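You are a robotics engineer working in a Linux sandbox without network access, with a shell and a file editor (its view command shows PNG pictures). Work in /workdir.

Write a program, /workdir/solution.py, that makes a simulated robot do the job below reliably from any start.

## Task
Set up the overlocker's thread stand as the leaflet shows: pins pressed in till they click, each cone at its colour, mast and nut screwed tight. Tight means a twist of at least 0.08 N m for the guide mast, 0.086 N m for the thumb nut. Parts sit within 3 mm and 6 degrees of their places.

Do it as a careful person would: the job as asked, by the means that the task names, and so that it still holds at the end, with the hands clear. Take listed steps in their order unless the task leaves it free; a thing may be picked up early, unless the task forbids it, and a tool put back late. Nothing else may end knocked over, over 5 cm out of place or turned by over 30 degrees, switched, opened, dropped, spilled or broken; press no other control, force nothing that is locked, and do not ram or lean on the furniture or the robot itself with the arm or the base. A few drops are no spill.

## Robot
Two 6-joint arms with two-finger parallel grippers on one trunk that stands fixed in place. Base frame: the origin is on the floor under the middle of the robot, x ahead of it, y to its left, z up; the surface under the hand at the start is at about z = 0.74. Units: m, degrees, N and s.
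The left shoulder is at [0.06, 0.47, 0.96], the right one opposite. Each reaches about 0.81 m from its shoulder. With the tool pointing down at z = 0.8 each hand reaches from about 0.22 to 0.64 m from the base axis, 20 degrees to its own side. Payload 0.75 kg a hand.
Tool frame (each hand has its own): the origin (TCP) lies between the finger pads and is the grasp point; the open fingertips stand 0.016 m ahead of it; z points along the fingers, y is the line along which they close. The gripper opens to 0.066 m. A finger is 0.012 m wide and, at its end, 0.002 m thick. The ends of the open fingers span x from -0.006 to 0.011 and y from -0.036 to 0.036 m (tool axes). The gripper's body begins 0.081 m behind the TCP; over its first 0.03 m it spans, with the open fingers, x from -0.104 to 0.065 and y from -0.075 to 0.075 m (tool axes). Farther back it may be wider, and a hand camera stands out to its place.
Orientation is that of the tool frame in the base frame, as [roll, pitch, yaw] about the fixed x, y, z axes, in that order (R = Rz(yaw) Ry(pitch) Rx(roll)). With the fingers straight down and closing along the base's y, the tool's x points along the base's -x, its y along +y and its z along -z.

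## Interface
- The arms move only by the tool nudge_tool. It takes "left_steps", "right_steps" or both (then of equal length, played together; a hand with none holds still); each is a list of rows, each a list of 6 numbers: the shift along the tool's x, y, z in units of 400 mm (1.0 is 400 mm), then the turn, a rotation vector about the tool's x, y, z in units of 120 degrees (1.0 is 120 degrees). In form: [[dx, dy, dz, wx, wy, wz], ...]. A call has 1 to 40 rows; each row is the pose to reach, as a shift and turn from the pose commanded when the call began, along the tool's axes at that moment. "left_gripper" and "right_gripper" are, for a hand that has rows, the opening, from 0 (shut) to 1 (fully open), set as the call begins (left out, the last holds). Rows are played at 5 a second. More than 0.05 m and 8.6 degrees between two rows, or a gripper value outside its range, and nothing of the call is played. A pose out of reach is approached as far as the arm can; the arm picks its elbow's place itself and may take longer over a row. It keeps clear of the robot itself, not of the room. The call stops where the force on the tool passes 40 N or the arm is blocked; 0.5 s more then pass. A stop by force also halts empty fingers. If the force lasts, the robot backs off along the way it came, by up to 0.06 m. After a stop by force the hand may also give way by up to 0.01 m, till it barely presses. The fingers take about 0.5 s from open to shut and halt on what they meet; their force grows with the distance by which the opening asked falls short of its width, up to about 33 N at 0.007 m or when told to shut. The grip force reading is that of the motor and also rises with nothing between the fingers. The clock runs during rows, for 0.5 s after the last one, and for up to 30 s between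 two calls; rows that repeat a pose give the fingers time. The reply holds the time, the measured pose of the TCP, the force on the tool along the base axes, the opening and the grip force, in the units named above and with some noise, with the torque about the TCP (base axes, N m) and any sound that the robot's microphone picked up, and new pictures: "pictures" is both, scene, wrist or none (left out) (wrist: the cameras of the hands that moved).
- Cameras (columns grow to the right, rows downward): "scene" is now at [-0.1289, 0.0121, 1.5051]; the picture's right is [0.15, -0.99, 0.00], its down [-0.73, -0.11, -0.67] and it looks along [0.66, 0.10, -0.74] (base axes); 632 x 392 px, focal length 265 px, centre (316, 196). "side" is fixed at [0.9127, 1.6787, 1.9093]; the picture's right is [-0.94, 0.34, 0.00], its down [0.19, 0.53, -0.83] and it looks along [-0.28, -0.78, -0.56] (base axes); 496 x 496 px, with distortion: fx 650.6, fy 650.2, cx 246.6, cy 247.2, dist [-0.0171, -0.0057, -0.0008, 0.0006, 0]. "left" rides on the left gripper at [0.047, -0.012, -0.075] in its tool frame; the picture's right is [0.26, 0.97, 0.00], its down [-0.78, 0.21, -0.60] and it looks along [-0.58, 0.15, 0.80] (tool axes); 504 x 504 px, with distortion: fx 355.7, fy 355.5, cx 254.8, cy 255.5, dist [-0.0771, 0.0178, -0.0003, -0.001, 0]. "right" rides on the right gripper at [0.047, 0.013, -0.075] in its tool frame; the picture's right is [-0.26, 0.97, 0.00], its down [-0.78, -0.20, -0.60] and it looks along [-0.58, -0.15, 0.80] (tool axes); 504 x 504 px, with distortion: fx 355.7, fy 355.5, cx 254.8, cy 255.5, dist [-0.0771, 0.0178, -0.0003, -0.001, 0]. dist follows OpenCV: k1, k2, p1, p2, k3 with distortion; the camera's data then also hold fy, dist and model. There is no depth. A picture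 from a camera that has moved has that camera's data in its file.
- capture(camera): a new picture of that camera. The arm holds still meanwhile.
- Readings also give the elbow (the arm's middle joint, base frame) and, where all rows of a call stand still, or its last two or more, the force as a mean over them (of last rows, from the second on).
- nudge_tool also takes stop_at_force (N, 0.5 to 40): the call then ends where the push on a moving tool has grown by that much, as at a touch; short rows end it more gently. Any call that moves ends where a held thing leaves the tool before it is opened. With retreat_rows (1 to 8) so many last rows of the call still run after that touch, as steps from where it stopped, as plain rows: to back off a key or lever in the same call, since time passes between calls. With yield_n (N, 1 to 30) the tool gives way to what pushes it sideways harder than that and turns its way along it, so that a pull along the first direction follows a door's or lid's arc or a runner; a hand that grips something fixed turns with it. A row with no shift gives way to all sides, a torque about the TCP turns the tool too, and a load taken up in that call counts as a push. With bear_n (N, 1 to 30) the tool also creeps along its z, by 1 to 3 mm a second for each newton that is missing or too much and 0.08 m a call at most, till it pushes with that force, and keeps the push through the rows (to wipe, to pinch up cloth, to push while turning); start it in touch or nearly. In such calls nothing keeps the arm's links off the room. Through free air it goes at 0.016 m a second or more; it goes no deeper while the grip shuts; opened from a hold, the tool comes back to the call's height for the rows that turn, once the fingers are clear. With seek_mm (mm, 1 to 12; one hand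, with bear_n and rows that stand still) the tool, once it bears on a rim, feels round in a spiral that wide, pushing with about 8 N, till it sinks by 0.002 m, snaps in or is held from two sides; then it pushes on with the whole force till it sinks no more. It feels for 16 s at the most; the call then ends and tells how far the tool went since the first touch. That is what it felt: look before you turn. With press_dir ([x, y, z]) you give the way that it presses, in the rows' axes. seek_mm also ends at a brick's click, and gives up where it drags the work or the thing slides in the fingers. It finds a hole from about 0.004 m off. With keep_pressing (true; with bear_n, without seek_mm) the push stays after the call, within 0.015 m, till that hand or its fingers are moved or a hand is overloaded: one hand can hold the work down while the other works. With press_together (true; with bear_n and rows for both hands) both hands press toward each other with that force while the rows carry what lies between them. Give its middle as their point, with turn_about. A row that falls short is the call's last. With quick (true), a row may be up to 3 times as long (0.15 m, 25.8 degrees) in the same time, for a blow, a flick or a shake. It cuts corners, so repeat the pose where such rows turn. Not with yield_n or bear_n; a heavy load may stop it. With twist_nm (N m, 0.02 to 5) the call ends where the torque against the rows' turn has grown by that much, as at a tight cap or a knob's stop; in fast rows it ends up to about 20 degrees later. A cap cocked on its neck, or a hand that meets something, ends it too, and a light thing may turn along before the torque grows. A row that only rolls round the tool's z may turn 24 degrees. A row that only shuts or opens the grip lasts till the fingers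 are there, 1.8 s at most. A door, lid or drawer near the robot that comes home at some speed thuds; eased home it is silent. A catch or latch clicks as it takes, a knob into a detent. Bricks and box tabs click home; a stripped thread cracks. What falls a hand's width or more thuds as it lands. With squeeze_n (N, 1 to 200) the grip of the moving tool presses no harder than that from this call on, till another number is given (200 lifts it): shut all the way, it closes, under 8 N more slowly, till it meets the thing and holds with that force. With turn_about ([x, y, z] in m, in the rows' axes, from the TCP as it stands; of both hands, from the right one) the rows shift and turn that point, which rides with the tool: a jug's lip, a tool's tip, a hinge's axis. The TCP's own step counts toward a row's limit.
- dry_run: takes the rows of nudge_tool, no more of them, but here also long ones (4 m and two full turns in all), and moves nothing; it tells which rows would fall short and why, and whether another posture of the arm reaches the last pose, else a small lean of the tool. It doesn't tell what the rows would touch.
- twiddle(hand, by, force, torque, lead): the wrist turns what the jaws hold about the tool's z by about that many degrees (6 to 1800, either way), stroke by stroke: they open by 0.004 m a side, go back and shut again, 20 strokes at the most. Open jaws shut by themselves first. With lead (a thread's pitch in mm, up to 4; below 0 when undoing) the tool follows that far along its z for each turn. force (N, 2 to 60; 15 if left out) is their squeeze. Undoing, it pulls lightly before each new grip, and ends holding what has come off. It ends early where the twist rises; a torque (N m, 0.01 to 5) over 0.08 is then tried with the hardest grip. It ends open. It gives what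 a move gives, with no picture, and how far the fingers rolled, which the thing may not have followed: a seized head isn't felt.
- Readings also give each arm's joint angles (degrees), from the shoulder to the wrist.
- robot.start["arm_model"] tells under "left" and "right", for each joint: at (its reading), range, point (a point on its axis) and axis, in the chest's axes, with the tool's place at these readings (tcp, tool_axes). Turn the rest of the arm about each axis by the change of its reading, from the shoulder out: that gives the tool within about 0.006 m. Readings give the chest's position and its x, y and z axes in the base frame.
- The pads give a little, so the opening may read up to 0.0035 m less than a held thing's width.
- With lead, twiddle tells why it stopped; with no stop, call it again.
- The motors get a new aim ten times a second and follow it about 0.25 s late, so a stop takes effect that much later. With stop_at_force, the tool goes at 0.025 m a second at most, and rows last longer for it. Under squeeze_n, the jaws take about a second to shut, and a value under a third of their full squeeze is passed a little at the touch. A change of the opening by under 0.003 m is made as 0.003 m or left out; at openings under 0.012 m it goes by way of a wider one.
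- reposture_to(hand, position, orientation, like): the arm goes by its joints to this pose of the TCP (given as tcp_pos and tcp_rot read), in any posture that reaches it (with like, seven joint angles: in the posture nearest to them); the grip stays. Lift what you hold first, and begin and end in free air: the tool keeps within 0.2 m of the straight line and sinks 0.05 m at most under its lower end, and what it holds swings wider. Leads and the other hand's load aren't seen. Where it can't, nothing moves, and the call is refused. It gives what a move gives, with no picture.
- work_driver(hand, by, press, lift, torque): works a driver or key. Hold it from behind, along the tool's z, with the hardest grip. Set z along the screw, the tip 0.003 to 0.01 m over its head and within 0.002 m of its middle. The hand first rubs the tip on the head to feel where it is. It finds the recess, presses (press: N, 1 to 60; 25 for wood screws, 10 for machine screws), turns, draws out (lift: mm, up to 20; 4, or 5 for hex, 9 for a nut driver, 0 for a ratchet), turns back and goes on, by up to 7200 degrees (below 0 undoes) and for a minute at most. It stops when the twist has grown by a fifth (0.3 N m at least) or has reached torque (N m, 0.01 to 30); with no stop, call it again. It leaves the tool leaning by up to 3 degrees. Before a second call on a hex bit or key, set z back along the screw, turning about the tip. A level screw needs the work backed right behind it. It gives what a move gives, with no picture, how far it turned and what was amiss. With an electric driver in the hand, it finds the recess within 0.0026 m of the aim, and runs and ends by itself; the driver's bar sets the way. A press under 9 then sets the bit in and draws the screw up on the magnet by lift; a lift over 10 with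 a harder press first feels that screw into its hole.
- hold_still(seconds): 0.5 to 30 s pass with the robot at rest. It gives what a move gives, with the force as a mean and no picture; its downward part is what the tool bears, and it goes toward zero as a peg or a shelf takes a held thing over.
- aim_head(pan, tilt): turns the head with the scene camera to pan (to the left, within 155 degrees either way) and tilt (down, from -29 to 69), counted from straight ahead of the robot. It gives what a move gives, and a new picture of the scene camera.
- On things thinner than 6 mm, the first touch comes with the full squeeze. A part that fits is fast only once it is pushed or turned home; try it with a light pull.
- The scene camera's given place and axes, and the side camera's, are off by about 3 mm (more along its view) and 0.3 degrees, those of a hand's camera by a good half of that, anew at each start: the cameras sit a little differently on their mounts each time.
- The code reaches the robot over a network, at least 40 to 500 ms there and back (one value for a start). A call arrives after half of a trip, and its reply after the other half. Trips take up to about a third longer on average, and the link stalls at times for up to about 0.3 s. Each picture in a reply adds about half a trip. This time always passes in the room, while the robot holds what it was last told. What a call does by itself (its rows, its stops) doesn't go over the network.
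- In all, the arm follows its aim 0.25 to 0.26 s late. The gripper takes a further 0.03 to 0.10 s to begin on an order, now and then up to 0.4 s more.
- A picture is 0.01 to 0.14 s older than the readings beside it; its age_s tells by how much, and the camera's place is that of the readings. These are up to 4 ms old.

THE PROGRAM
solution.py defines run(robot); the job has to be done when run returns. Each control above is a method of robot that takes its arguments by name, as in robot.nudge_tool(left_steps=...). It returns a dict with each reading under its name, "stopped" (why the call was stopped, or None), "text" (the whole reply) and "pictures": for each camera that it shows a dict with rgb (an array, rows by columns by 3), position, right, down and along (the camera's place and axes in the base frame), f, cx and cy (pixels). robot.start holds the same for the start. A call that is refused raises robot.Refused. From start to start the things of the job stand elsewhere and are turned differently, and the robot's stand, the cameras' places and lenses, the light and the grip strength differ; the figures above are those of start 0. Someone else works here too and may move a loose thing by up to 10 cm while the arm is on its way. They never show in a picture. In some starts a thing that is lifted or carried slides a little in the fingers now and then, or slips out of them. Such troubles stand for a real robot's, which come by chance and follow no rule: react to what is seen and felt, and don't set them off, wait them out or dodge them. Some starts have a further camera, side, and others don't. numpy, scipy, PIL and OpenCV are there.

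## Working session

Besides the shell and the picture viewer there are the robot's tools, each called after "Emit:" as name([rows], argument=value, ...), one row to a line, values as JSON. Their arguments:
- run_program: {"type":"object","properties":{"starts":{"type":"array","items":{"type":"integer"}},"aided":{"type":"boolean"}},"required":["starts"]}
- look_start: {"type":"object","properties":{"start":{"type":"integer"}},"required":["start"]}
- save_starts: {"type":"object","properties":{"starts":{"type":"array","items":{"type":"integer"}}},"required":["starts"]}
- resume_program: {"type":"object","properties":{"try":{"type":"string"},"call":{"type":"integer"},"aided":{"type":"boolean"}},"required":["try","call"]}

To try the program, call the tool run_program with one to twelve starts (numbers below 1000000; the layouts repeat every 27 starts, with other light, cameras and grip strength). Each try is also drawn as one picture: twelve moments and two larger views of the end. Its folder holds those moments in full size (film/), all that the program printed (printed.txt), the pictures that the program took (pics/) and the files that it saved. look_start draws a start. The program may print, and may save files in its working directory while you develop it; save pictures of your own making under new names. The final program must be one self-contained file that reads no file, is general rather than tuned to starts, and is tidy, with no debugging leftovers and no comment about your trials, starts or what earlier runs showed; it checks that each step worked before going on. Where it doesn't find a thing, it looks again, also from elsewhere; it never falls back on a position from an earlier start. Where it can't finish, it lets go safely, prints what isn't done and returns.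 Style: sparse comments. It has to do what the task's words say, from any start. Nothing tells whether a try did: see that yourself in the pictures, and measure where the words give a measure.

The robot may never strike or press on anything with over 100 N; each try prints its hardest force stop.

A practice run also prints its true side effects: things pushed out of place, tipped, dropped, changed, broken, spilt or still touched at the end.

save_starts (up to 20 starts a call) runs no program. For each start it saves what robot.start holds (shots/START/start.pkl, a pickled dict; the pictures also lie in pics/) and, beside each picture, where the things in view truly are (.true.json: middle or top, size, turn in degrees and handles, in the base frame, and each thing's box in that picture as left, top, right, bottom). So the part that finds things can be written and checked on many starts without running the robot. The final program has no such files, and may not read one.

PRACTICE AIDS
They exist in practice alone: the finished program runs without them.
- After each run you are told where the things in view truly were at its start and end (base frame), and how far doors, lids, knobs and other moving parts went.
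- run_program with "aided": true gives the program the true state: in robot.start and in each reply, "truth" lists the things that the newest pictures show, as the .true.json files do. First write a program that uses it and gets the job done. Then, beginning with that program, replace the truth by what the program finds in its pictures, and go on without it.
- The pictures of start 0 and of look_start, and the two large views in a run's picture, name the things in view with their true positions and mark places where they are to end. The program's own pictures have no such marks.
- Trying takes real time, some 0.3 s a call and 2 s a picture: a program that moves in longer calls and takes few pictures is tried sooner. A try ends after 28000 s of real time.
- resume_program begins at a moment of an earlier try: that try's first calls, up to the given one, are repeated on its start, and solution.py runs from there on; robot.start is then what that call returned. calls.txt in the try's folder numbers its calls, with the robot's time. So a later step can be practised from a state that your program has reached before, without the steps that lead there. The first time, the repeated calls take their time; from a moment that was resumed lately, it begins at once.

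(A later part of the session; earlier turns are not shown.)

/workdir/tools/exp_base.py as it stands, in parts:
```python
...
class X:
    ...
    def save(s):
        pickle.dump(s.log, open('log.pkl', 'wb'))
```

```bash
cd /workdir && cat src/j_job.py
```

```text
# ---------------------------------------------------------------- the job

# Height of the grip, width there, opening, squeeze and twist for screwing. The mast must be the tighter one.
SCREWS = {"mast": (0.1975, 0.021, 0.036, 60, 0.15), "nut": (0.015, 0.03, 0.046, 13, 0.12)}
# After so many turns a part should be tight, so the fingers may be slipping and grip harder.
TURNS = 7
# How much the guide's droop lessens while the nut comes down on it by one turn.
DROOP_PER_TURN = 2.6 * RAD
# How far the guide is set ahead, since the tightening nut takes it along.
LEAD = 1.8 * RAD


class Job(Handler):
    """Takes the leaflet's steps."""

    def shift_base(self):
        """Clears the way and pulls the base to where the arms can work on it from above."""
        for _ in range(6):
            poses, in_way = self.plan_shift()
            note("shift", round(remoteness(self.base.pose, self.arms), 1), poses and round(remoteness(poses[-1], self.arms), 1), [str(p) for p in in_way], self.reply["clock"])  #D
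            if not poses or remoteness(self.base.pose, self.arms) < remoteness(poses[-1], self.arms) + 1.5:
                break
            lane = np.min([off_base(pose, GRID) for pose in poses], 0) < 0.012
            for part in in_way:
                self.set_aside(part, *self.plan_aside(part, part.target(poses[-1]), lane))
            self.drag(poses[-1](STUD))
            self.find_base()
        self.base.fast = True

    def fetch(self, kind):
        """Picks up a part for the open seat that is hardest to serve. Returns the arm that holds it."""
        options = []
        for pin in self.loose("pin"):
            if kind == "pin" and pin.lying:
                self.choose_end(pin)
        for slot, seat in enumerate(SEATS[kind]):
            if slot not in self.seated(kind):
                parts = self.loose(kind, COLOURS[slot] if kind == "cone" else None)
                if not parts:
                    raise Trouble(f"a {kind} is not to be seen")
                options.append(min([(*self.choose(part, self.base.pose @ seat), part, slot, parts) for part in parts], key=first))
        cost, arm, grip, part, slot, parts = max(options, key=first)
        note("fetch", kind, slot, [round(float(cost), 1)], self.reply["clock"])  #D
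        if cost > 5 and (kind not in RODS or cost == np.inf):
            target = self.base.pose @ SEATS[kind][slot]
            handy = min(parts, key=lambda p: self.choose(p, None)[0] + 10 * norm(p.pose.p - target.p))
            plan = self.plan_aside(handy, target)
            if plan[0] + 3 < cost:
                self.set_aside(part := handy, *plan)
                cost, arm, grip = self.choose(part, target)
                note("fetch", kind, slot, [round(float(cost), 1)], self.reply["clock"])  #D
            if cost == np.inf:
                self.make_room(handy)
                raise Trouble(f"no {kind} can be taken to its place")
        self.pick(arm, part, grip)
        part.slot = slot
        return arm

    def mount(self, kind):
        arm = next((arm for arm in self.arms if arm.held), None) or self.fetch(kind)
        part, slot = arm.held, arm.held.slot
        seat = SEATS[kind][slot]
        target, watcher = self.thread(arm, seat, self.seated("pin")[slot] if kind == "holder" else None)
        if kind == "pin":
            part.fast = self.press(arm, arm.hold(UP * HANDLING[kind].height), target.p, 21)
            if not part.fast:
                self.measure_hold(arm, self.glance(arm, [arm, watcher]))
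                if part.pose.p[2] > target.p[2] + 0.007 or part.pose.lean > 4 * RAD:
                    raise Trouble("the pin has jammed")
        elif kind not in SCREWS:
            self.lower(arm, target)
        self.release(arm, HANDLING[kind].opening)
        if not self.sitting(part.put(self.base, slot), self.glance(arm, [arm, watcher], kind)):
            part.seat, part.fast = None, False
            raise Trouble(f"the {part} has not stayed in its place")
        note("  left", part, against(self, part, part.pose))  #D

    def press(self, arm, point, hole, limit):
        """Bears down harder and harder, with a point of the tool steered over the hole. Returns whether something clicked."""
        tool, aim, snaps, lead = arm.pose(), arm.aim, self.snaps, np.zeros(3)
        for force in np.arange(3, 42, 2.5):
            lead[:2] = np.clip(lead[:2] + 0.7 * (hole - arm.pose()(point))[:2], -0.012, 0.012)
            give = arm.jacobian(arm.q, arm.pose().p) @ arm.give(arm.q, -UP * force)
            if self.send({arm: [aim.moved(give[:3] + lead, give[3:])] * 3}):
                break
            note("  press", force, (arm.pose()(point) - np.r_[hole[:2], tool(point)[2]]) * 1e3, lead[:2] * 1e3, arm.force)  #D
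            if self.snaps > snaps or tool.p[2] - arm.pose().p[2] > 0.013 or arm.force[2] > limit:
                break
        self.relax(arm)
        return self.snaps > snaps

    def tamp(self, pin):
        """Presses a pin home from above with the fingertips, when it is too tight for the pads' friction."""
        top, options = pin.pose(UP * 0.09), []
        for arm in self.arms:
            space = self.space(arm, touch=[pin], alone=True)
            for skew, tilt in product(range(-90, 91, 15), range(0, 51, 5)):
                tip = np.array([0.004 + min(tilt, 10) * 0.0003, 0, 0.0158])
                tool = Pose(top, tool_axes(arm.heading(top) + skew * RAD, tilt * RAD)) @ Pose(-tip)
                options.append((space.cost([tool, tool.moved(UP * 0.025)], 0.004) + (tilt / 15) ** 2, arm, tool, tip))
        cost, arm, tool, tip = min(options, key=first)
        note("tamp", round(cost, 1), arm.name, round(np.arccos(-tool.axis[2] * 0.9999) / RAD))  #D
        if cost == np.inf:
            raise Trouble("the pin is out of reach")
        self.go_home(self.other(arm))
        self.move(arm, tool.moved(UP * 0.025), 0.002)
        fit = self.sitting(pin, self.glance(arm, [arm, self.post_watcher(arm, top - UP * 0.02, arm.camera().p)]))
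        if not fit:
            raise Trouble("the pin is not in its hole")
        seen = fit.pose(UP * 0.09)
        home = norm(seen - top) < 0.004
        seen[:2] += 0.3 * (top - seen)[:2]
        self.line(arm, tool.moved(seen - top + UP * 0.012), 0.008)
        self.creep(arm, tip, seen + UP * 0.001, -UP)
        pin.fast = self.press(arm, tip, top, 31) or home and abs(arm.pose()(tip)[2] - top[2]) < 0.0012
        note("  tamped", (arm.pose()(tip) - top) * 1e3, pin.fast)  #D
        self.line(arm, arm.pose().moved(UP * 0.03))
        if not pin.fast:
            raise Trouble("the pin has not clicked")

    def screw(self, part, angle):
        """Turns a part in strokes of the upright hand. It is fast once the twist has stopped two strokes running."""
        height, width, opening, squeeze, twist = SCREWS[part.kind]
        point = part.pose.p + UP * height
        arm = min(self.arms, key=lambda a: norm((point - a.shoulder)[:2]))
        tilt = np.clip((norm((point - arm.shoulder)[:2]) - 0.495) / WRIST, 0, 8 * RAD)
        tool = Pose(point, tool_axes(arm.heading(point), tilt)) @ Pose(-PAD * [0, 1, 1])
        pivot, stops, there = PAD * [0, 1, 1], 0, True
        self.go_home(self.other(arm))
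        self.move(arm, tool.moved(UP * 0.022), OPEN, [part])
        while there and stops < 2 and (angle > RAD or stops):
            swing = 24 * RAD if stops else min(angle / 2, 150 * RAD)
            self.roll(arm, -swing, 24 * RAD, **{arm.name + "_gripper": opening / OPEN})
            miss = arm.pose()(pivot) - point
            if norm(miss[:2]) > 0.002 or not -0.006 < miss[2] < 0.002:
                self.close_in(arm, tool @ Pose(R=rz(-swing)), pivot)
            self.grip(arm, 0, 7, squeeze_n=squeeze + 4 * np.clip(part.turns - TURNS, 0, 5))
            there = abs(arm.opening + 0.001 - width) < 0.004
            if there:
                self.roll(arm, swing, (4 if stops else 10) * RAD, twist_nm=twist)
                stops = stops + 1 if "torque grew" in self.reply["text"] else 0
                angle, part.turns = angle - 2 * swing, part.turns + swing / np.pi
            note("  stroke", round(swing / RAD), miss * 1e3, arm.opening, self.reply[arm.name + "_moment"][2], round(-arm.side * arm.q[5] / RAD), (arm.pose()(pivot) - point) * 1e3, stops)  #D
            self.grip(arm, opening, 2)
            stops and self.look(arm) and note("    ", against(self, part, part.pose), [(t["name"][-4:], t["yaw"], t["tilt"]) for t in self.robot.truth if t["name"] in ("guide mast", "thumb nut", "thread guide")])  #D
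        part.fast = stops == 2
        self.line(arm, arm.pose().moved(UP * 0.02))
        self.grip(arm, OPEN, 1)
        if not there:
            raise Trouble(f"the {part} is not on its thread")

    def tighten(self, part):
        self.screw(part, 16 * np.pi)
        if not part.fast:
            raise Trouble(f"the {part} does not get tight")

    def sight_guide(self, guide):
        """Looks how far the guide is turned against the base, and how far it droops."""
        points = guide.pose([[x, BAR, GUIDE_TOP] for x in (-0.03, 0, 0.03)])
        others = [p for p in self.parts if p.kind in ("guide", "nut", "mast")]
        for arm in sorted(self.arms, key=lambda arm: norm(arm.shoulder - guide.pose.p)):
            self.go_home(self.other(arm))
            if self.post(arm, points, None, OPEN, others, 55 * RAD, 0.24):
                fit = self.fit_guide(guide, self.look(arm))
                angle = wrap(fit.pose.yaw - self.base.pose.yaw)
                note("  askew", fit.count, round(fit.share, 2), round(angle / RAD, 1), fit.doubt[3:] / RAD, against(self, guide, fit.pose))  #D
                if fit.share > 0.5:
                    return angle, fit.pose.lean
        raise Trouble("the guide is not to be seen")

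    def clamp(self, guide, nut):
        """Screws the nut down bit by bit. It takes the guide along as it meets it, so the guide is set straight in between."""
        swung = False
        for _ in range(32):
            askew, droop = self.sight_guide(guide)
            if nut.fast:
                if abs(askew) > 6 * RAD:
                    print("Not done: the guide is clamped askew.")
                guide.fast = True
                return
            if swung := abs(askew - LEAD) > (10 if droop > 3.5 * RAD else 4 if swung else 1.8) * RAD:
                self.swing_guide(guide)
            else:
                self.screw(nut, 2 * np.pi * np.clip(droop / DROOP_PER_TURN - 1, 0.55, 1.3))
        raise Trouble("the nut does not get tight")

    def swing_guide(self, guide):
        """The fingers go astride the guide's bar and lead it over the cones."""
        target, options = self.base.pose @ SEATS["guide"][0] @ Pose(R=rz(LEAD)), []
        angle = wrap(target.yaw - guide.pose.yaw)
        poses = [guide.pose.moved(0, UP * a) for a in np.linspace(0, np.clip(angle, -0.8, 0.8), 4)]
        for arm in self.arms:
            space = self.space(arm, touch=[guide], alone=True)
            for x, heading, tilt in product((-0.09, -0.06, -0.03, 0.03, 0.06, 0.09), (0, np.pi), range(-30, 56, 10)):
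                grip = Pose((x, BAR, 0.004), tool_axes(heading, tilt * RAD)) @ Pose(-PAD)
                tools = [pose @ grip @ Pose(-UP * back) for pose in poses[::3] for back in (APPROACH, 0)]
                options.append((space.cost(tools, 0.036) + (tilt / 40) ** 2 + 0.06 / abs(x), arm, grip))
        cost, arm, grip = min(options, key=first)
        note("swing", round(cost, 1), arm.name, grip(PAD), round(np.arccos(-grip.axis[2] * 0.9999) / RAD))  #D
        if cost == np.inf:
            raise Trouble("the guide is out of reach")
        self.go_home(self.other(arm))
        self.move(arm, guide.pose @ grip @ Pose(-UP * APPROACH), 0.036)
        self.close_in(arm, guide.pose @ grip)
        self.grip(arm, 0.017, 3, squeeze_n=5)
        for pose in poses[1:]:
            self.line(arm, pose @ grip, 0.004, learn=False)
        for _ in range(6):
            miss = (pose @ grip)(PAD) - arm.pose()(PAD)
            note("    lead", miss * 1e3, round(miss @ pose.R[:, 1] * 1e3, 1), arm.force, arm.opening)  #D
            if abs(miss @ pose.R[:, 1]) < 0.0007:
                break
            self.shift(arm, 0.8 * miss)
        guide.seat, guide.pose = self.base.pose.inv() @ pose, pose
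        self.relax(arm)
        self.release(arm, 0.036)

    def roll(self, arm, angle, step, **options):
        """Rolls the hand about its own axis to an angle of the last joint."""
        by = angle + arm.side * arm.q[5]
        n = int(abs(by) / step) + 1
        return self.send({arm: [arm.aim @ Pose(R=rz(by * min(k / n, 1))) for k in range(1, n + 2)]}, **options)

    def next_step(self):
        """What is to be done next, as words and as a call; None when all is done."""
        if self.clear is None:
            return "find the parts", self.first_look
        for mast in self.loose("mast"):
            if mast.lying and len(self.free_arms()) == 2:
                return "stand the mast up", partial(self.stand_up, mast)
        if not self.base.fast:
            return "bring the base into reach", self.shift_base
        for kind, seats in SEATS.items():
            seated = self.seated(kind)
            for part in seated.values():
                if kind == "pin" and not part.fast:
                    return f"press pin {len(seated)} home", partial(self.tamp, part)
            if len(seated) < len(seats):
                return f"put {kind} {len(seated) + 1} of {len(seats)} in its place", partial(self.mount, kind)
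            if kind == "mast" and not seated[0].fast:
                return "screw the mast tight", partial(self.tighten, seated[0])
            if kind == "nut" and not (guide := self.seated("guide")[0]).fast:
                return "screw the nut tight", partial(self.clamp, guide, seated[0])
        return None

    def recover(self):
        """Gets the hands free and finds everything anew. An upright rod stays in the hand."""
        self.rise()
        for arm in self.arms:
            if part := arm.held:
                entry = (self.base.pose @ SEATS[part.kind][part.slot or 0])(UP * HANDLING[part.kind].drop)
                if norm((entry - part.pose.p)[:2]) < 0.015 and part.pose.p[2] < entry[2] + 0.015:
                    self.hover(arm, entry)
                if part.kind in RODS and part.slot is not None and not part.fallen:
                    self.bring(arm, Pose((0.42, 0.38 * arm.side, 0.92)), 0.01)
                    return self.find_base()
                self.put_away(arm)
        if self.clear is not None:
            self.look_round()

    def leave(self):
        """Sets down what is still held, and takes the hands away."""
        for action in [partial(self.put_away, arm) for arm in self.arms if arm.held] + [self.rise] * 2:
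            try:
                action()
            except (Trouble, ValueError, self.robot.Refused) as trouble:
                print(f"On leaving: {trouble}.")


def run(robot):
    job, failures, upset = Job(robot), Counter(), False
    while step := job.next_step():
        words, action = step
        try:
            (job.recover if upset else action)()
            upset = False
        except (Trouble, ValueError, robot.Refused) as trouble:
            print(f"Trying to {words}: {trouble}.")
            for arm in job.arms:
                arm.failed.append(arm.pose())
            upset = True
            failures[words] += 1
            if failures[words] > 7:
                print(f"Not done: {words}, and all that follows.")
                break
    job.leave()
```

```bash
cd /workdir && ls runs/063_start108 | head -30; cat runs/063_start108/printed.txt; ls runs/063_start108/pics | tail -30; sed -n '800,1030p' runs/063_start108/calls.txt | cut -c1-220
```

```text
calls.txt
film
film.png
pics
printed.txt
solution.py
Trying to put cone 3 of 4 in its place: the red cone has slipped out of the fingers.
Not done: the guide is clamped askew.
802_left.json
802_left.png
802_right.json
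802_right.png
821_left.json
821_left.png
821_right.json
821_right.png
824_left.json
824_left.png
824_right.json
824_right.png
828_left.json
828_left.png
854_left.json
854_left.png
876_left.json
876_left.png
897_left.json
897_left.png
918_left.json
918_left.png
935_left.json
935_left.png
951_left.json
951_left.png
967_left.json
967_left.png
984_left.json
984_left.png
800 1951.5 s nudge_tool
801 1952.6 s nudge_tool
802 1953.7 s nudge_tool
803 1956.8 s nudge_tool
804 1963.9 s nudge_tool
805 1965.2 s nudge_tool
806 1967.7 s nudge_tool
807 1970.6 s nudge_tool
808 1972.3 s nudge_tool
809 1973.6 s nudge_tool
810 1975.2 s nudge_tool
811 1976.3 s nudge_tool
812 1978.9 s nudge_tool
813 1979.8 s nudge_tool
814 1983.0 s nudge_tool
815 1985.2 s nudge_tool
816 1986.8 s nudge_tool
817 1988.4 s nudge_tool
818 1989.5 s nudge_tool
819 1990.6 s nudge_tool
820 1991.7 s nudge_tool
821 1992.8 s nudge_tool
822 1993.9 s nudge_tool
823 1995.0 s nudge_tool
824 1996.1 s nudge_tool
825 1997.2 s nudge_tool
826 1998.3 s nudge_tool
827 2001.2 s nudge_tool
828 2008.1 s nudge_tool
829 2009.4 s nudge_tool
830 2011.1 s nudge_tool
831 2012.2 s nudge_tool
832 2015.7 s nudge_tool
833 2016.6 s nudge_tool
834 2021.2 s nudge_tool
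835 2023.5 s nudge_tool
836 2025.0 s nudge_tool
837 2026.7 s nudge_tool
838 2027.8 s nudge_tool
839 2028.9 s nudge_tool
840 2030.0 s nudge_tool
841 2031.1 s nudge_tool
842 2032.2 s nudge_tool
843 2033.3 s nudge_tool
844 2036.2 s nudge_tool
845 2043.2 s nudge_tool
846 2044.5 s nudge_tool
847 2047.0 s nudge_tool
848 2050.1 s nudge_tool
849 2052.6 s nudge_tool
850 2053.9 s nudge_tool
851 2055.6 s nudge_tool
852 2056.7 s nudge_tool
853 2059.1 s nudge_tool
854 2059.9 s nudge_tool
855 2063.7 s nudge_tool
856 2065.9 s nudge_tool
857 2067.4 s nudge_tool
858 2069.1 s nudge_tool
859 2070.2 s nudge_tool
860 2071.3 s nudge_tool
861 2072.4 s nudge_tool
862 2073.5 s nudge_tool
863 2074.6 s nudge_tool
864 2077.5 s nudge_tool
865 2084.0 s nudge_tool
866 2085.3 s nudge_tool
867 2087.0 s nudge_tool
868 2088.1 s nudge_tool
869 2091.2 s nudge_tool
870 2092.1 s nudge_tool
871 2095.6 s nudge_tool
872 2097.7 s nudge_tool
873 2099.4 s nudge_tool
874 2100.5 s nudge_tool
875 2101.6 s nudge_tool
876 2102.7 s nudge_tool
877 2103.8 s nudge_tool
878 2106.6 s nudge_tool
879 2108.9 s nudge_tool
880 2111.2 s nudge_tool
881 2113.3 s nudge_tool
882 2114.4 s nudge_tool
883 2115.9 s nudge_tool
884 2118.0 s nudge_tool
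885 2120.5 s nudge_tool
886 2121.4 s nudge_tool
887 2124.3 s nudge_tool
888 2126.2 s nudge_tool
889 2127.7 s nudge_tool
890 2129.4 s nudge_tool
891 2130.5 s nudge_tool
892 2131.6 s nudge_tool
893 2132.7 s nudge_tool
894 2133.8 s nudge_tool
895 2134.9 s nudge_tool
896 2137.8 s nudge_tool
897 2142.9 s nudge_tool
898 2144.2 s nudge_tool
899 2145.9 s nudge_tool
900 2147.0 s nudge_tool
901 2149.9 s nudge_tool
902 2150.8 s nudge_tool
903 2154.9 s nudge_tool
904 2156.8 s nudge_tool
905 2158.3 s nudge_tool
906 2160.0 s nudge_tool
907 2161.1 s nudge_tool
908 2162.2 s nudge_tool
909 2163.3 s nudge_tool
910 2164.4 s nudge_tool
911 2165.5 s nudge_tool
912 2166.6 s nudge_tool
913 2169.9 s nudge_tool
914 2174.8 s nudge_tool
915 2176.1 s nudge_tool
916 2177.8 s nudge_tool
917 2178.9 s nudge_tool
918 2181.8 s nudge_tool
919 2182.7 s nudge_tool
920 2186.8 s nudge_tool
921 2188.7 s nudge_tool
922 2190.2 s nudge_tool
923 2191.9 s nudge_tool
924 2193.0 s nudge_tool
925 2194.1 s nudge_tool
926 2195.2 s nudge_tool
927 2196.3 s nudge_tool
928 2197.4 s nudge_tool
929 2198.5 s nudge_tool
930 2201.6 s nudge_tool
931 2206.2 s nudge_tool
932 2207.5 s nudge_tool
933 2209.4 s nudge_tool
934 2212.3 s nudge_tool
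935 2213.8 s nudge_tool
936 2215.1 s nudge_tool
937 2216.8 s nudge_tool
938 2217.8 s nudge_tool
939 2220.4 s nudge_tool
940 2221.3 s nudge_tool
941 2224.8 s nudge_tool
```

```bash
cd /workdir && cat tools/mont.py | head -30; python3 - <<'E'
from PIL import Image, ImageDraw
ns=[828,854,876,897,918,935,951,967,984,1006]
import os
W=Image.new('RGB',(504*4,504*3))
for i,n in enumerate(ns):
    f=f'runs/063_start108/pics/{n}_left.png'
    im=Image.open(f).convert('RGB'); ImageDraw.Draw(im).text((5,5),str(n),fill=(255,0,0))
    W.paste(im,(504*(i%4),504*(i//4)))
W.save('v/g108.png')
E
wc -l runs/063_start108/calls.txt; tail -3 runs/063_start108/calls.txt; cat tools/j1.py; cat tools/sq.py; cat st.sh oo.sh build.sh
```

```text
import sys,cv2,numpy as np
def mont(ims,cols,out,scale=1.0,labels=None):
    ims=[cv2.imread(i) if isinstance(i,str) else i for i in ims]
    ims=[cv2.resize(i,None,fx=scale,fy=scale,interpolation=cv2.INTER_CUBIC if scale>1 else cv2.INTER_AREA) if scale!=1 else i.copy() for i in ims]
    h=max(i.shape[0] for i in ims); w=max(i.shape[1] for i in ims)
    rows=(len(ims)+cols-1)//cols
    M=np.zeros((rows*h,cols*w,3),np.uint8)
    for k,i in enumerate(ims):
        if i.ndim==2: i=cv2.cvtColor(i,cv2.COLOR_GRAY2BGR)
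        if labels: cv2.putText(i,str(labels[k]),(4,16),cv2.FONT_HERSHEY_SIMPLEX,0.5,(0,255,255),1)
        M[k//cols*h:k//cols*h+i.shape[0],k%cols*w:k%cols*w+i.shape[1]]=i
    cv2.imwrite(out,M)
if __name__=='__main__':
    mont(sys.argv[4:],int(sys.argv[2]),sys.argv[1],float(sys.argv[3]),[s.split('/')[-1][:-4] if 'shots' not in s else s.split('/')[1] for s in sys.argv[4:]])
941 runs/063_start108/calls.txt
939 2220.4 s nudge_tool
940 2221.3 s nudge_tool
941 2224.8 s nudge_tool
def main(robot):
    J = Job(robot) if not robot.start['clock'] > 1 else resume(robot)
    loop(J); judge(J); J.leave()
import glob,re,sys
for d in sorted(glob.glob('runs/'+sys.argv[1]+'_*')):
    L=open(d+'/out.txt').read().split('\n')
    try: k=[i for i,l in enumerate(L) if 'STEP screw the nut' in l][0]
    except: continue
    out=[];tot=0
    ev=[]
    for l in L[k:]:
        if m:=re.match(r'\s*askew \d+ [\d.]+ ([-\d.]+) .*tilt(\d+)/([\d.]+)',l): ev.append(('a',float(m[1]),int(m[2]),float(m[3]),tot))
        elif m:=re.match(r'\s*stroke (-?\d+) \[.*?\] [\d.]+ [-\d.]+ (-?\d+) \[.*\] (\d)',l):
            if m[3]!='2': tot+=int(m[1])+int(m[2])
        elif l.startswith('swing'): ev.append(('s',))
    print(d[-11:],' '.join('S' if e[0]=='s' else '%d:%.0f(%d/%.1f)'%(e[4]-tot,e[1],e[2],e[3]) for e in ev))
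#!/bin/bash
# st.sh run : one block per start: troubles, verdict
for d in /workdir/runs/$1*; do echo "== $(basename $d) $(grep -c '^CHECKPOINT' $d/out.txt 2>/dev/null) ck; last: $(grep '^CHECKPOINT' $d/out.txt | tail -1)"; sed "s/stops so far: [0-9]*\(, the hardest at [0-9]* N\)\?\( | \)\?//; s/; the commanded.*//" $d/out.txt | grep -v "HEARD [0-9]* *$" | grep -h "^TROUBLE\|^GIVEUP\|^DONE\|^JUDGE\|Error\|^Refused\|HEARD" | grep -v "heard: snap$" | sed 's/ | stops so far.*//' | awk '!(/HEARD/ && /twist|torque/)' | cut -c1-${2:-230} | head -${3:-14}; done
#!/bin/bash
# oo.sh run [width] [extra grep-out] : out.txt without creep lines
/workdir/o.sh $1 600 | sed 's/stops so far: [0-9]*\(, the hardest at [0-9]* N\)\?\( | \)\?//; s/; the commanded pose is now the measured one//; s/ (the readings are from after the stop)//' | grep -v "creep\|kept\|HEARD [0-9]* *\$${3:+\|$3}" | sed 's/np.float64//g; s/array//g' | cut -c1-${2:-200}
#!/bin/bash
# no args: final (lines ending in #D stripped); args: dev build with experiment files
cd /workdir
if [ -z "$1" ]; then cat src/[a-z]_*.py | grep -v '#D$' > solution.py; else cat src/[a-z]_*.py src/dev.py "$@" > solution.py; fi
python3 -m py_compile solution.py && rm -rf __pycache__
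```

View /workdir/v/g108.png

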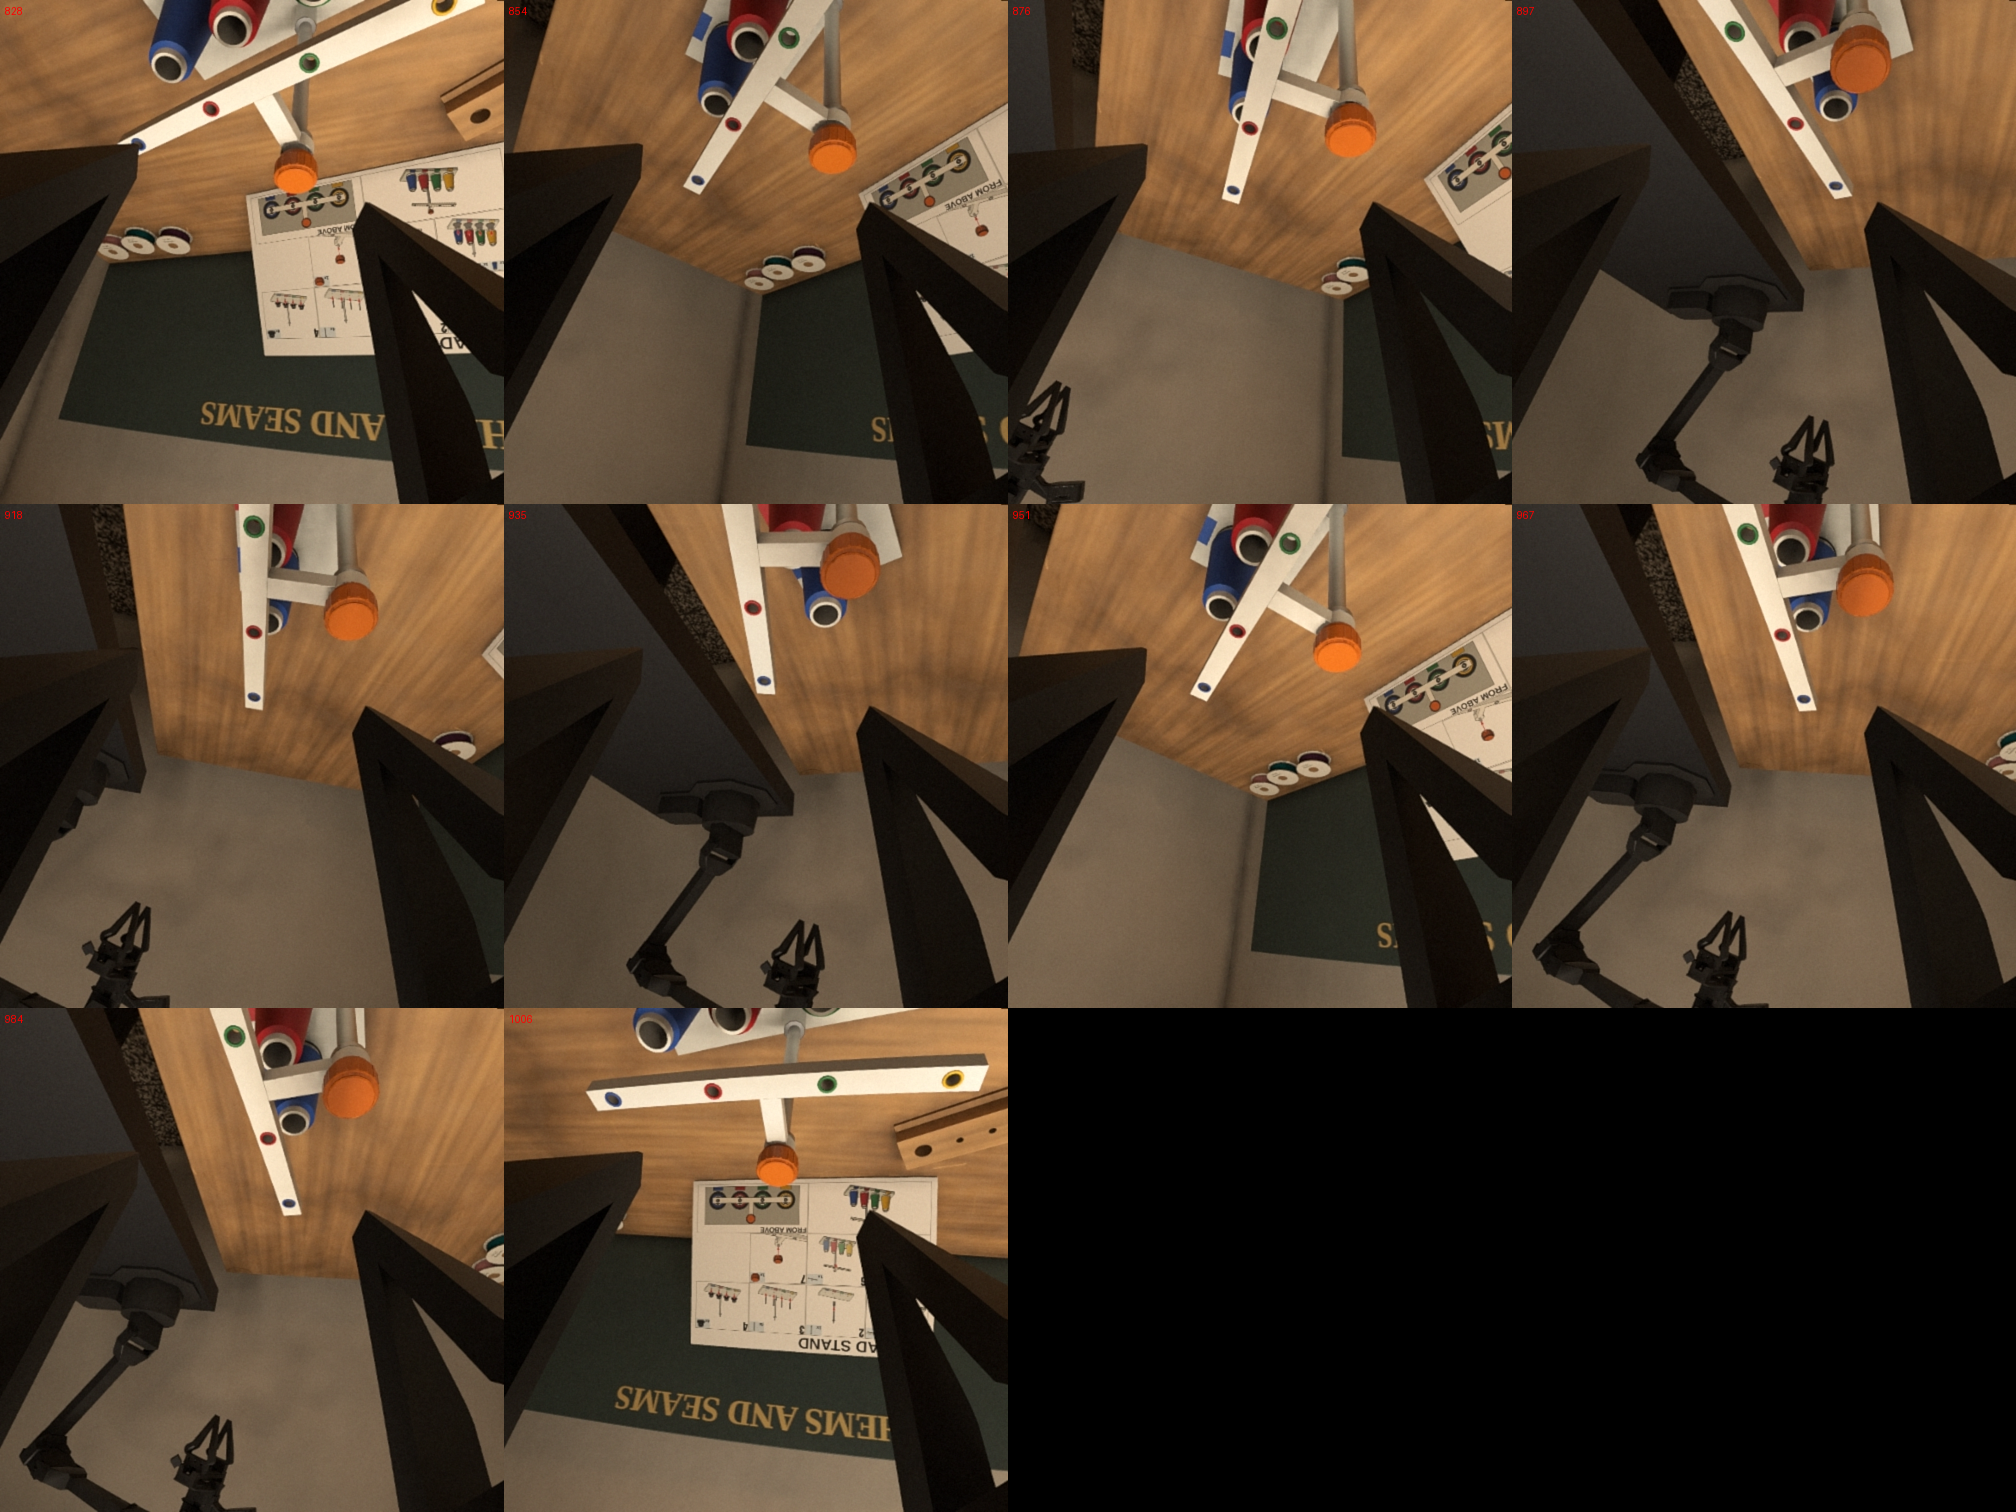

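```bash
cd /workdir && cat runs/063_start108/pics/1006_left.json; echo; cat src/d_parts.py | sed -n 1,110p; grep -n "def fit_guide" -A32 src/*.py | cut -d- -f3- | cut -c1-200; cat tools/endcheck.py | head -40
```

```text
{"position": [0.2269, 0.1561, 1.1676], "right": [0.0625, 0.9922, -0.1079], "down": [0.4519, 0.0683, 0.8895], "along": [0.8899, -0.1043, -0.444], "f": 355.7, "cx": 254.8, "cy": 255.5, "fy": 355.5, "dist": [-0.0771, 0.0178, -0.0003, -0.001, 0], "model": "radial", "age_s": 0.115}
# ---------------------------------------------------------------- the parts, each with its origin under its middle

COLOURS = ("yellow", "green", "red", "blue")
BASE_TOP = 0.018
HOLES = np.array([[x, -0.016, BASE_TOP] for x in (-0.108, -0.036, 0.036, 0.108)])
STUD = np.array([0.0, 0.042, BASE_TOP])


def base_edges(inner):
    z = BASE_TOP
    edges = [segment((0.15, -0.06, z), (0.15, 0.06, z), 24), segment((0.15, 0.06, z), (-0.15, 0.06, z), 56),
             segment((-0.15, 0.06, z), (-0.15, -0.06, z), 24)]
    for a, b in np.r_[-0.15, np.c_[HOLES[:, 0] - 0.016, HOLES[:, 0] + 0.016].ravel(), 0.15].reshape(-1, 2):
        edges.append(segment((a + 0.002, -0.06, z), (b - 0.002, -0.06, z), 7))
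    for hole in HOLES if inner else ():
        a, b = hole[0] - 0.016, hole[0] + 0.016
        edges += [circle(hole, 0.0043, 14, -1), segment((a, -0.059, z), (a, -0.049, z), 4),
                  segment((a + 0.001, -0.048, z), (b - 0.001, -0.048, z), 8), segment((b, -0.049, z), (b, -0.059, z), 4)]
    return np.vstack(edges)


BASE_RIM, BASE_EDGES = base_edges(False), base_edges(True)


def base_rim(eye):
    return "white", BASE_RIM


def base_model(eye):
    return "white", BASE_EDGES


BAR = -0.058
GUIDE_TOP = 0.012
GUIDE_CORNERS = [(0.007, -0.011), (0.007, BAR + 0.008), (0.125, BAR + 0.008), (0.125, BAR - 0.008)]
GUIDE_CORNERS += [(-x, y) for x, y in GUIDE_CORNERS[::-1]]
HUB = circle(UP * GUIDE_TOP, 0.012, 24)
GUIDE_EDGES = np.vstack([segment((*b, GUIDE_TOP), (*a, GUIDE_TOP), int(norm(np.subtract(a, b)) / 0.005) + 2)
                         for a, b in zip(GUIDE_CORNERS, GUIDE_CORNERS[1:])]
                        + [HUB[HUB[:, 1] > -0.009], circle(UP * GUIDE_TOP, 0.0033, 12, -1)])

SEATS = {
    "mast": [Pose(STUD)],
    "pin": [Pose(hole - UP * 0.014) for hole in HOLES],
    "holder": [Pose(hole) for hole in HOLES],
    "cone": [Pose(hole + UP * 0.0035) for hole in HOLES],
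    "guide": [Pose(STUD + UP * 0.2)],
    "nut": [Pose(STUD + UP * (0.2 + GUIDE_TOP))],
}

# The round parts: height and radius along the side, and the rims that show.
PROFILES = {
    "pin": [(0, 0.0025), (0.0017, 0.004), (0.0888, 0.004), (0.09, 0.0028)],
    "mast": [(0, 0.011), (0.036, 0.011), (0.036, 0.0062), (0.195, 0.0062), (0.195, 0.0105), (0.2, 0.0105),
             (0.2, 0.0028), (0.224, 0.0028)],
    "holder": [(0, 0.028), (0.003, 0.028), (0.003, 0.0205), (0.032, 0.018), (0.034, 0.015)],
    "cone": [(0, 0.027), (0.007, 0.0293), (0.095, 0.0205), (0.098, 0.0152), (0.105, 0.0152)],
    "nut": [(0, 0.012), (0.004, 0.012), (0.004, 0.015), (0.018, 0.015), (0.018, 0.013), (0.02, 0.013)],
}
LENGTH = {kind: profile[-1][0] for kind, profile in PROFILES.items()}
RADIUS = {kind: max(r for _, r in profile) for kind, profile in PROFILES.items()}
RODS, STANDING = ("mast", "pin"), ("holder", "cone", "nut")
RIMS = {
    "pin": [(0.0017, 0.004), (0.0892, 0.0036)],
    "mast": [(0, 0.011), (0.036, 0.011), (0.195, 0.0105), (0.2, 0.0105), (0.2235, 0.0024)],
    "holder": [(0, 0.028), (0.003, 0.028), (0.034, 0.0044)],
    "cone": [(0.007, 0.0293), (0.095, 0.0205), (0.098, 0.0152), (0.105, 0.0152), (0.105, 0.0122)],
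    "nut": [(0, 0.012), (0.004, 0.015), (0.018, 0.015), (0.02, 0.013)],
}


def outline(kind, eye):
    """The edges of a round part that show from the eye."""
    profile = np.array(PROFILES[kind])
    edges = [circle(UP * z, r, int(10 + r * 800)) for z, r in RIMS[kind]]
    for (z0, r0), (z1, r1) in zip(profile, profile[1:]):
        if z1 - z0 > 0.01:
            c = (r0 + (r1 - r0) * (eye[2] - z0) / (z1 - z0)) / (np.hypot(eye[0], eye[1]) + 1e-6)
            for side in (1, -1) if abs(c) < 1 else ():
                out = rz(np.arctan2(eye[1], eye[0]) + side * np.arccos(c))[:, 0]
                edges.append(segment(out * r0 + UP * z0, out * r1 + UP * z1, int(4 + (z1 - z0) / 0.006)))
    edges = np.vstack(edges)
    ray = edges[:, None, :3] + unit(eye - edges[:, :3])[:, None] * np.geomspace(0.0007, 0.15, 30)[:, None]
    inside = norm(ray[..., :2]) < np.interp(ray[..., 2], *profile.T, left=0, right=0) - 0.0002
    return edges[~inside.any(1)]


# Until the nut clamps it, the guide hangs on the mast with its bar a little down.
DROOP = Pose(UP * 0.0008, rx(6.3 * RAD))


def mast_model(eye):
    edges = outline("mast", eye)
    return "rgb", edges[edges[:, 2] > 0.1]


def stud_model(eye):
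    edges, hub = outline("mast", eye), HUB[HUB[:, 1] > -0.009]
    return "rgb", np.vstack([edges[edges[:, 2] > 0.2145], np.c_[DROOP(hub[:, :3]) + UP * 0.2, hub[:, 3:]]])


def balls_of(kind):
    """Balls (place, radius) that fill a part."""
    if kind == "base":
        return np.array([(x, y, 0.009, 0.01) for x in np.linspace(-0.142, 0.142, 21) for y in np.linspace(-0.052, 0.052, 9)]
                        + [(*STUD[:2], 0.028, 0.004)])
    if kind == "guide":
        return np.array([(x, BAR, 0.006, 0.009) for x in np.linspace(-0.118, 0.118, 21)]
                        + [(0, y, 0.006, 0.009) for y in np.linspace(-0.048, 0.004, 6)])
    z, r = np.array(PROFILES[kind]).T
src/h_room.py:175:    def fit_guide(self, guide, views):
        """Fits the guide on the mast, however it is turned and however far it droops."""
        seat, model = SEATS["guide"][0], self.unhidden(guide)
        starts = [self.base.pose @ seat @ Pose(R=rz(yaw * RAD)) @ Pose().toward(DROOP, share)
                  for yaw in range(0, 360, 10) for share in (0, 0.33, 0.67, 1)]
        guess = max((search(model, views, pose, lattice((YAW, 0.09, 0.011))) for pose in starts), key=lambda found: found[1])[0]
        fit = Fit(model, views, guess, np.array([0.0005, 0.0005, 0.0005, 0.03, 0.03, 0.05]), (6, 4, 2.5))
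        if fit.share > 0.5:
            guide.seat = Pose(seat.p, self.base.pose.R.T @ fit.pose.R)
            guide.pose = self.base.pose @ guide.seat
        return fit

    def check_seats(self, views):
        """A part that was not yet fast may have come off, and one that was missed may sit in its place after all."""
        for kind, seats in SEATS.items():
            for slot in range(len(seats)):
                known = self.seated(kind).get(slot)
                part = known or Part(kind, Pose(), COLOURS[slot] if kind == "cone" else None).put(self.base, slot)
                if not (known and (known.fast or kind in ("holder", "cone"))):
                    there = self.sitting(part, views) and part.has_colour(views)
                    if known and not there:
                        self.parts.remove(part)
                    elif there and not known:
                        self.parts.append(part)
            if len(self.seated(kind)) < len(seats):
                return

    def find_base(self, views=()):
        """Finds the base again, with all that is on it. Returns the views."""
        self.rise()
        views = list(views)
        for n in (1 if views else 2, 2, 3):
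            views += self.look_from({arm: self.postures_over(arm, self.base.pose.p, n) for arm in self.free_arms()})
"""end places (as told after a run) against the seats; base pose fitted to the told base, pins and mast"""
import numpy as np, sys
from scipy.optimize import least_squares
H=np.array([[x,-16.] for x in(-108,-36,36,108)]); S=np.array([0,42.])
def check(n,base,yaw,pins,holders,cones,guide,gyaw,mast):
    def loc(v,p):
        c,s=np.cos(v[2]),np.sin(v[2]); return (np.array(p,float).reshape(-1,2)-v[:2])@np.array([[c,-s],[s,c]])
    def off(v,p): q=loc(v,p); return np.array([min(x-H,key=np.linalg.norm) for x in q])
    v=least_squares(lambda v:np.r_[v[:2]-base,(v[2]-np.radians(yaw))*57,off(v,pins).ravel(),(loc(v,mast)-S).ravel()],np.r_[base,np.radians(yaw)]).x
    m=lambda a:np.linalg.norm(a,axis=1).max()
    print(n,'max mm: pin %.1f holder %.1f cone %.1f mast %.1f guide %.1f; guide turn %.1f deg'%(m(off(v,pins)),m(off(v,holders)),m(off(v,cones)),m(loc(v,mast)-S),m(loc(v,guide)-[0,15]),(gyaw-np.degrees(v[2])+180)%360-180))
```

```bash
cd /workdir && python3 tools/sq.py 060; python3 tools/sq.py 059; cat src/dev.py
```

```text
060_start76 -2194:1(6/5.0) -1863:1(6/5.6) -1448:1(6/5.0) -1113:1(6/5.7) -685:-3(5/4.4) -441:-22(3/2.7) S -441:2(3/2.5) -244:1(2/1.7) -46:0(0/0.1) 0:1(0/1.3)
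060_start77 -2192:0(6/5.7) -1758:0(6/5.1) -1407:0(6/5.3) -1030:1(6/5.1) -686:-7(5/3.9) -489:-23(3/2.5) S -489:2(3/2.4) -291:1(2/0.6) -93:-0(0/0.1) S -93:1(0/0.1) 0:1(0/0.4)
060_start78 -2155:-1(7/4.7) -1866:-1(7/5.8) -1419:-1(7/5.8) -975:-1(7/5.9) -521:-25(4/2.3) S -521:1(4/2.7) -323:1(2/1.6) -125:1(1/0.3) 0:1(0/0.7)
060_start79 -2188:1(7/5.9) -1730:1(7/4.3) -1488:2(7/4.9) -1168:2(7/5.2) -805:0(5/4.4) -552:-22(4/1.4) S -552:1(4/3.9) -354:1(2/1.8) -156:0(1/0.4) 0:-2(0/1.0)
060_start80 -2186:0(6/6.1) -1719:0(6/5.8) -1275:0(6/6.0) -808:-1(5/5.4) -427:-22(3/2.5) S -427:2(3/3.2) -230:1(1/0.6) -32:1(0/0.4) 0:-0(0/0.3)
060_start81 -2444:-0(6/4.9) -2130:-0(6/4.4) -1880:-0(6/6.0) -1412:-0(6/4.8) -1106:-1(6/4.7) -815:-2(6/4.6) -533:-23(4/2.6) S -533:1(4/3.6) -335:0(2/2.2) -138:0(1/0.7) 0:-1(0/0.3)
060_start82 -2121:-0(7/5.2) -1767:-0(7/5.1) -1419:-0(7/5.2) -1066:-0(7/5.1) -716:-5(5/4.2) -488:-25(3/2.6) S -488:1(3/3.2) -290:-0(2/1.7) S -290:1(2/1.6) -92:0(0/0.1) 0:1(0/0.3)
060_start83 -2186:0(7/6.1) -1719:0(7/5.9) -1267:0(7/5.9) -810:-2(5/4.8) -511:-24(3/2.6) S -511:2(3/2.7) -313:1(2/1.0) -116:-0(1/0.1) S -116:3(1/1.2) 0:2(0/0.2)
import pickle, os, time, traceback
np.set_printoptions(suppress=True, linewidth=200, precision=2)
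class Rec:
    def __init__(s, robot):
        s._r = robot; s.start = robot.start; s.Refused = robot.Refused; s.n = 0; s.truth = []; s.tbase = None
    def __getattr__(s, name):
        f = getattr(s._r, name)
        def g(**kw):
            r = f(**kw); s.n += 1
            if r.get('truth') and r.get('pictures'):
                s.truth = r['truth']
                for t in r['truth']:
                    if t['name'] == 'stand base': s.tbase = t
            if heard(r): say('    HEARD', s.n, heard(r))
            return r
        return g
_out = open('out.txt', 'w')
def say(*a): print(*a, file=_out, flush=True)
note = say
def truth_of(reply, name): return [t for t in reply['truth'] if t['name'] == name]
import sys, types
def _register():
    m = sys.modules.get('sol') or types.ModuleType('sol'); sys.modules['sol'] = m
    for k, v in list(globals().items()):
        if isinstance(v, (type, types.FunctionType)) and v.__module__ in (__name__, 'sol'):
            v.__module__ = 'sol'; setattr(m, k, v)
def dump(obj, name):
    _register(); pickle.dump(obj, open(name, 'wb'))
def load(name):
    _register(); return pickle.load(open(name, 'rb'))
View.__getstate__ = lambda s: dict(s.__dict__, maps={})
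Hands.__getstate__ = lambda s: dict(s.__dict__, robot=None)
def tr(robot, *names):
    out = {}
    for cam in ('scene', 'side'):
        try: r = robot.capture(camera=cam)
        except Exception: continue
        for t in r['truth']:
            if not names or t['name'] in names: out[(t['name'], tuple(t['centre']))] = (t['name'], t['centre'], t['yaw'], t['tilt'])
        if len(names) == 1 and out: break
    return list(out.values())
def brief(r, n):
    return f"t={r['clock']} F={r[n+'_contact_force']} M={r[n+'_moment']} op={r[n+'_opening']} gf={r[n+'_grasp_force']} stop={r['stopped']} " + ' | '.join(l for l in r['text'].split('\n') if not l.startswith(('left_', 'right_', 'clock', 'chest', 'head')))
def run(robot):
    robot = Rec(robot)
    try: main(robot)
    except Exception: say(traceback.format_exc()); print('EXC')
NAME = {'pin': 'spool pin', 'mast': 'guide mast', 'holder': 'cone holder', 'cone': 'overlock cone', 'nut': 'thumb nut', 'guide': 'thread guide', 'base': 'stand base'}
def heard(r):
    return ' | '.join(l for l in r['text'].split('\n') if l and 'joints allow' not in l and 'stops so far' not in l and not l.startswith(('left_', 'right_', 'left : [', 'right : [', 'clock', 'chest', 'head', 'taken', 'pictures')))
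def against(job, part, pose):
    """truth minus mine: centre xy, foot z, true tilt"""
    rb = job.robot
    if not rb.tbase: return ''
    G = job.base.pose @ flat(*rb.tbase['centre'][:2], rb.tbase['yaw'] * RAD).inv()
    c = pose([0, -0.027, 0.006]) if part.kind == 'guide' else pose(UP * PROFILES[part.kind][-1][0] / 2)
    T = [t for t in rb.truth if t['name'] == NAME[part.kind]]
    if not T: return 'T:none'
    t = min(T, key=lambda t: norm(G(t['centre']) - c))
    d = (G(t['centre']) - c) * 1e3
    return 'T:%.1f,%.1f,z%.1f,tilt%s/%.1f' % (d[0], d[1], d[2], t['tilt'], pose.lean / RAD) + (' yaw%.0f' % (wrap((t['yaw'] - rb.tbase['yaw']) * RAD) / RAD) if part.kind == 'guide' else '')
_kept = [0]
def keep(job, tag, part, views, fit):
    _kept[0] += 1
    dump((tag, copy(part), views, fit), 'k%03d.pkl' % _kept[0]); say('    kept', _kept[0])
def checkpoint(job, name):
    job.calls = job.robot.n
    open('ck_%s.txt' % name, 'w').write(str(job.reply['clock'])); dump(job, 'ck_%s.pkl' % name); say('CHECKPOINT', name, job.robot.n, job.reply['clock'])
def restore(robot, path):
    job = load('/workdir/runs/' + path); job.robot = robot; robot.n = job.calls
    return job
Hands.__getstate__ = lambda s: dict(s.__dict__, robot=None, reply={k: v for k, v in s.reply.items() if k != 'pictures'})
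Arm.drift = None
Arm.wound = np.zeros(6)
Arm.failed = ()
Part.fast = False; Part.turns = 0
Hands.snaps = 0
def resume(robot):
    import glob
    for f in sorted(glob.glob('/workdir/runs/*/ck_*.pkl'), reverse=True):
        t = f[:-4] + '.txt'
        if os.path.exists(t) and not -0.2 < robot.start['clock'] - float(open(t).read()) < 1.6: continue
        J = load(f)
        if -0.2 < robot.start['clock'] - J.reply['clock'] < 1.6 and norm(np.array(J.reply['left_tcp_pos']) - robot.start.get('left_tcp_pos', J.reply['left_tcp_pos'])) < 0.002:
            for p in J.seated('guide').values():
                if not J.seated('nut'): p.seat = SEATS['guide'][0] @ DROOP
            for a in J.arms: a.failed = list(a.failed)
            if not hasattr(J, 'rack'): J.rack = np.array([p.pose.p for p in load(os.path.dirname(f) + '/ck_look.pkl').parts if p.kind in RODS])
            J.set_base(J.base.pose); say('RESUMED', f); J.robot = robot; robot.n = J.calls
            return J
    raise RuntimeError('no checkpoint at %s' % robot.start['clock'])
def judge(J):
    rb = J.robot; T = {}
    for cam in ('left', 'right', 'scene', 'side'):
        try: r = rb.capture(camera=cam)
        except Exception: continue
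        for t in r.get('truth', []): T[(t['name'], tuple(t['centre']))] = t
    b = rb.tbase
    if not b: return
    B = flat(*b['centre'][:2], b['yaw'] * RAD).inv(); out = []
    for t in sorted(T.values(), key=lambda t: t['name']):
        if t['name'] == 'stand base': continue
        kind = [k for k, v in NAME.items() if v == t['name']]
        if not kind: continue
        kind = kind[0]; c = B(t['centre']); mid = [0, -0.027, 0.006] if kind == 'guide' else UP * PROFILES[kind][-1][0] / 2
        d = min((c - s(mid) for s in SEATS[kind]), key=norm) * 1e3
        out.append('%s%.0f,%.0f,%.0f/%d' % (kind[0], *d, t['tilt']) + ('y%.0f' % (wrap((t['yaw'] - b['yaw']) * RAD) / RAD) if kind == 'guide' else ''))
    say('JUDGE', ' '.join(out))
def loop(J, upset=False, limit=4, until=None):
    failures = Counter()
    while step := J.next_step():
        try:
            if upset: say('RECOVER'); J.recover(); upset = False; checkpoint(J, 'rec%d' % J.robot.n); continue
            if until and until(step[0]): return
            say('STEP', step[0]); step[1](); w = step[0].split()
            checkpoint(J, 'look' if w[0] == 'find' else 'shift' if w[0] == 'bring' else w[2] + 'T' if w[0] == 'screw' else 'tamp' + w[2] if w[0] == 'press' else w[0] if w[0] in ('set', 'check') else 'up%d' % J.robot.n if w[0] == 'stand' else w[1] + w[2])
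        except (Trouble, J.robot.Refused) as t:
            say('TROUBLE', step[0], ':', t, '@', '/'.join(f.name for f in traceback.extract_tb(t.__traceback__)[1:]), J.robot.n); upset = True; failures[step[0]] += 1
            for arm in J.arms: arm.failed.append(arm.pose())
            if failures[step[0]] > limit: say('GIVEUP'); break
    else: say('DONE', J.reply['clock'])
```

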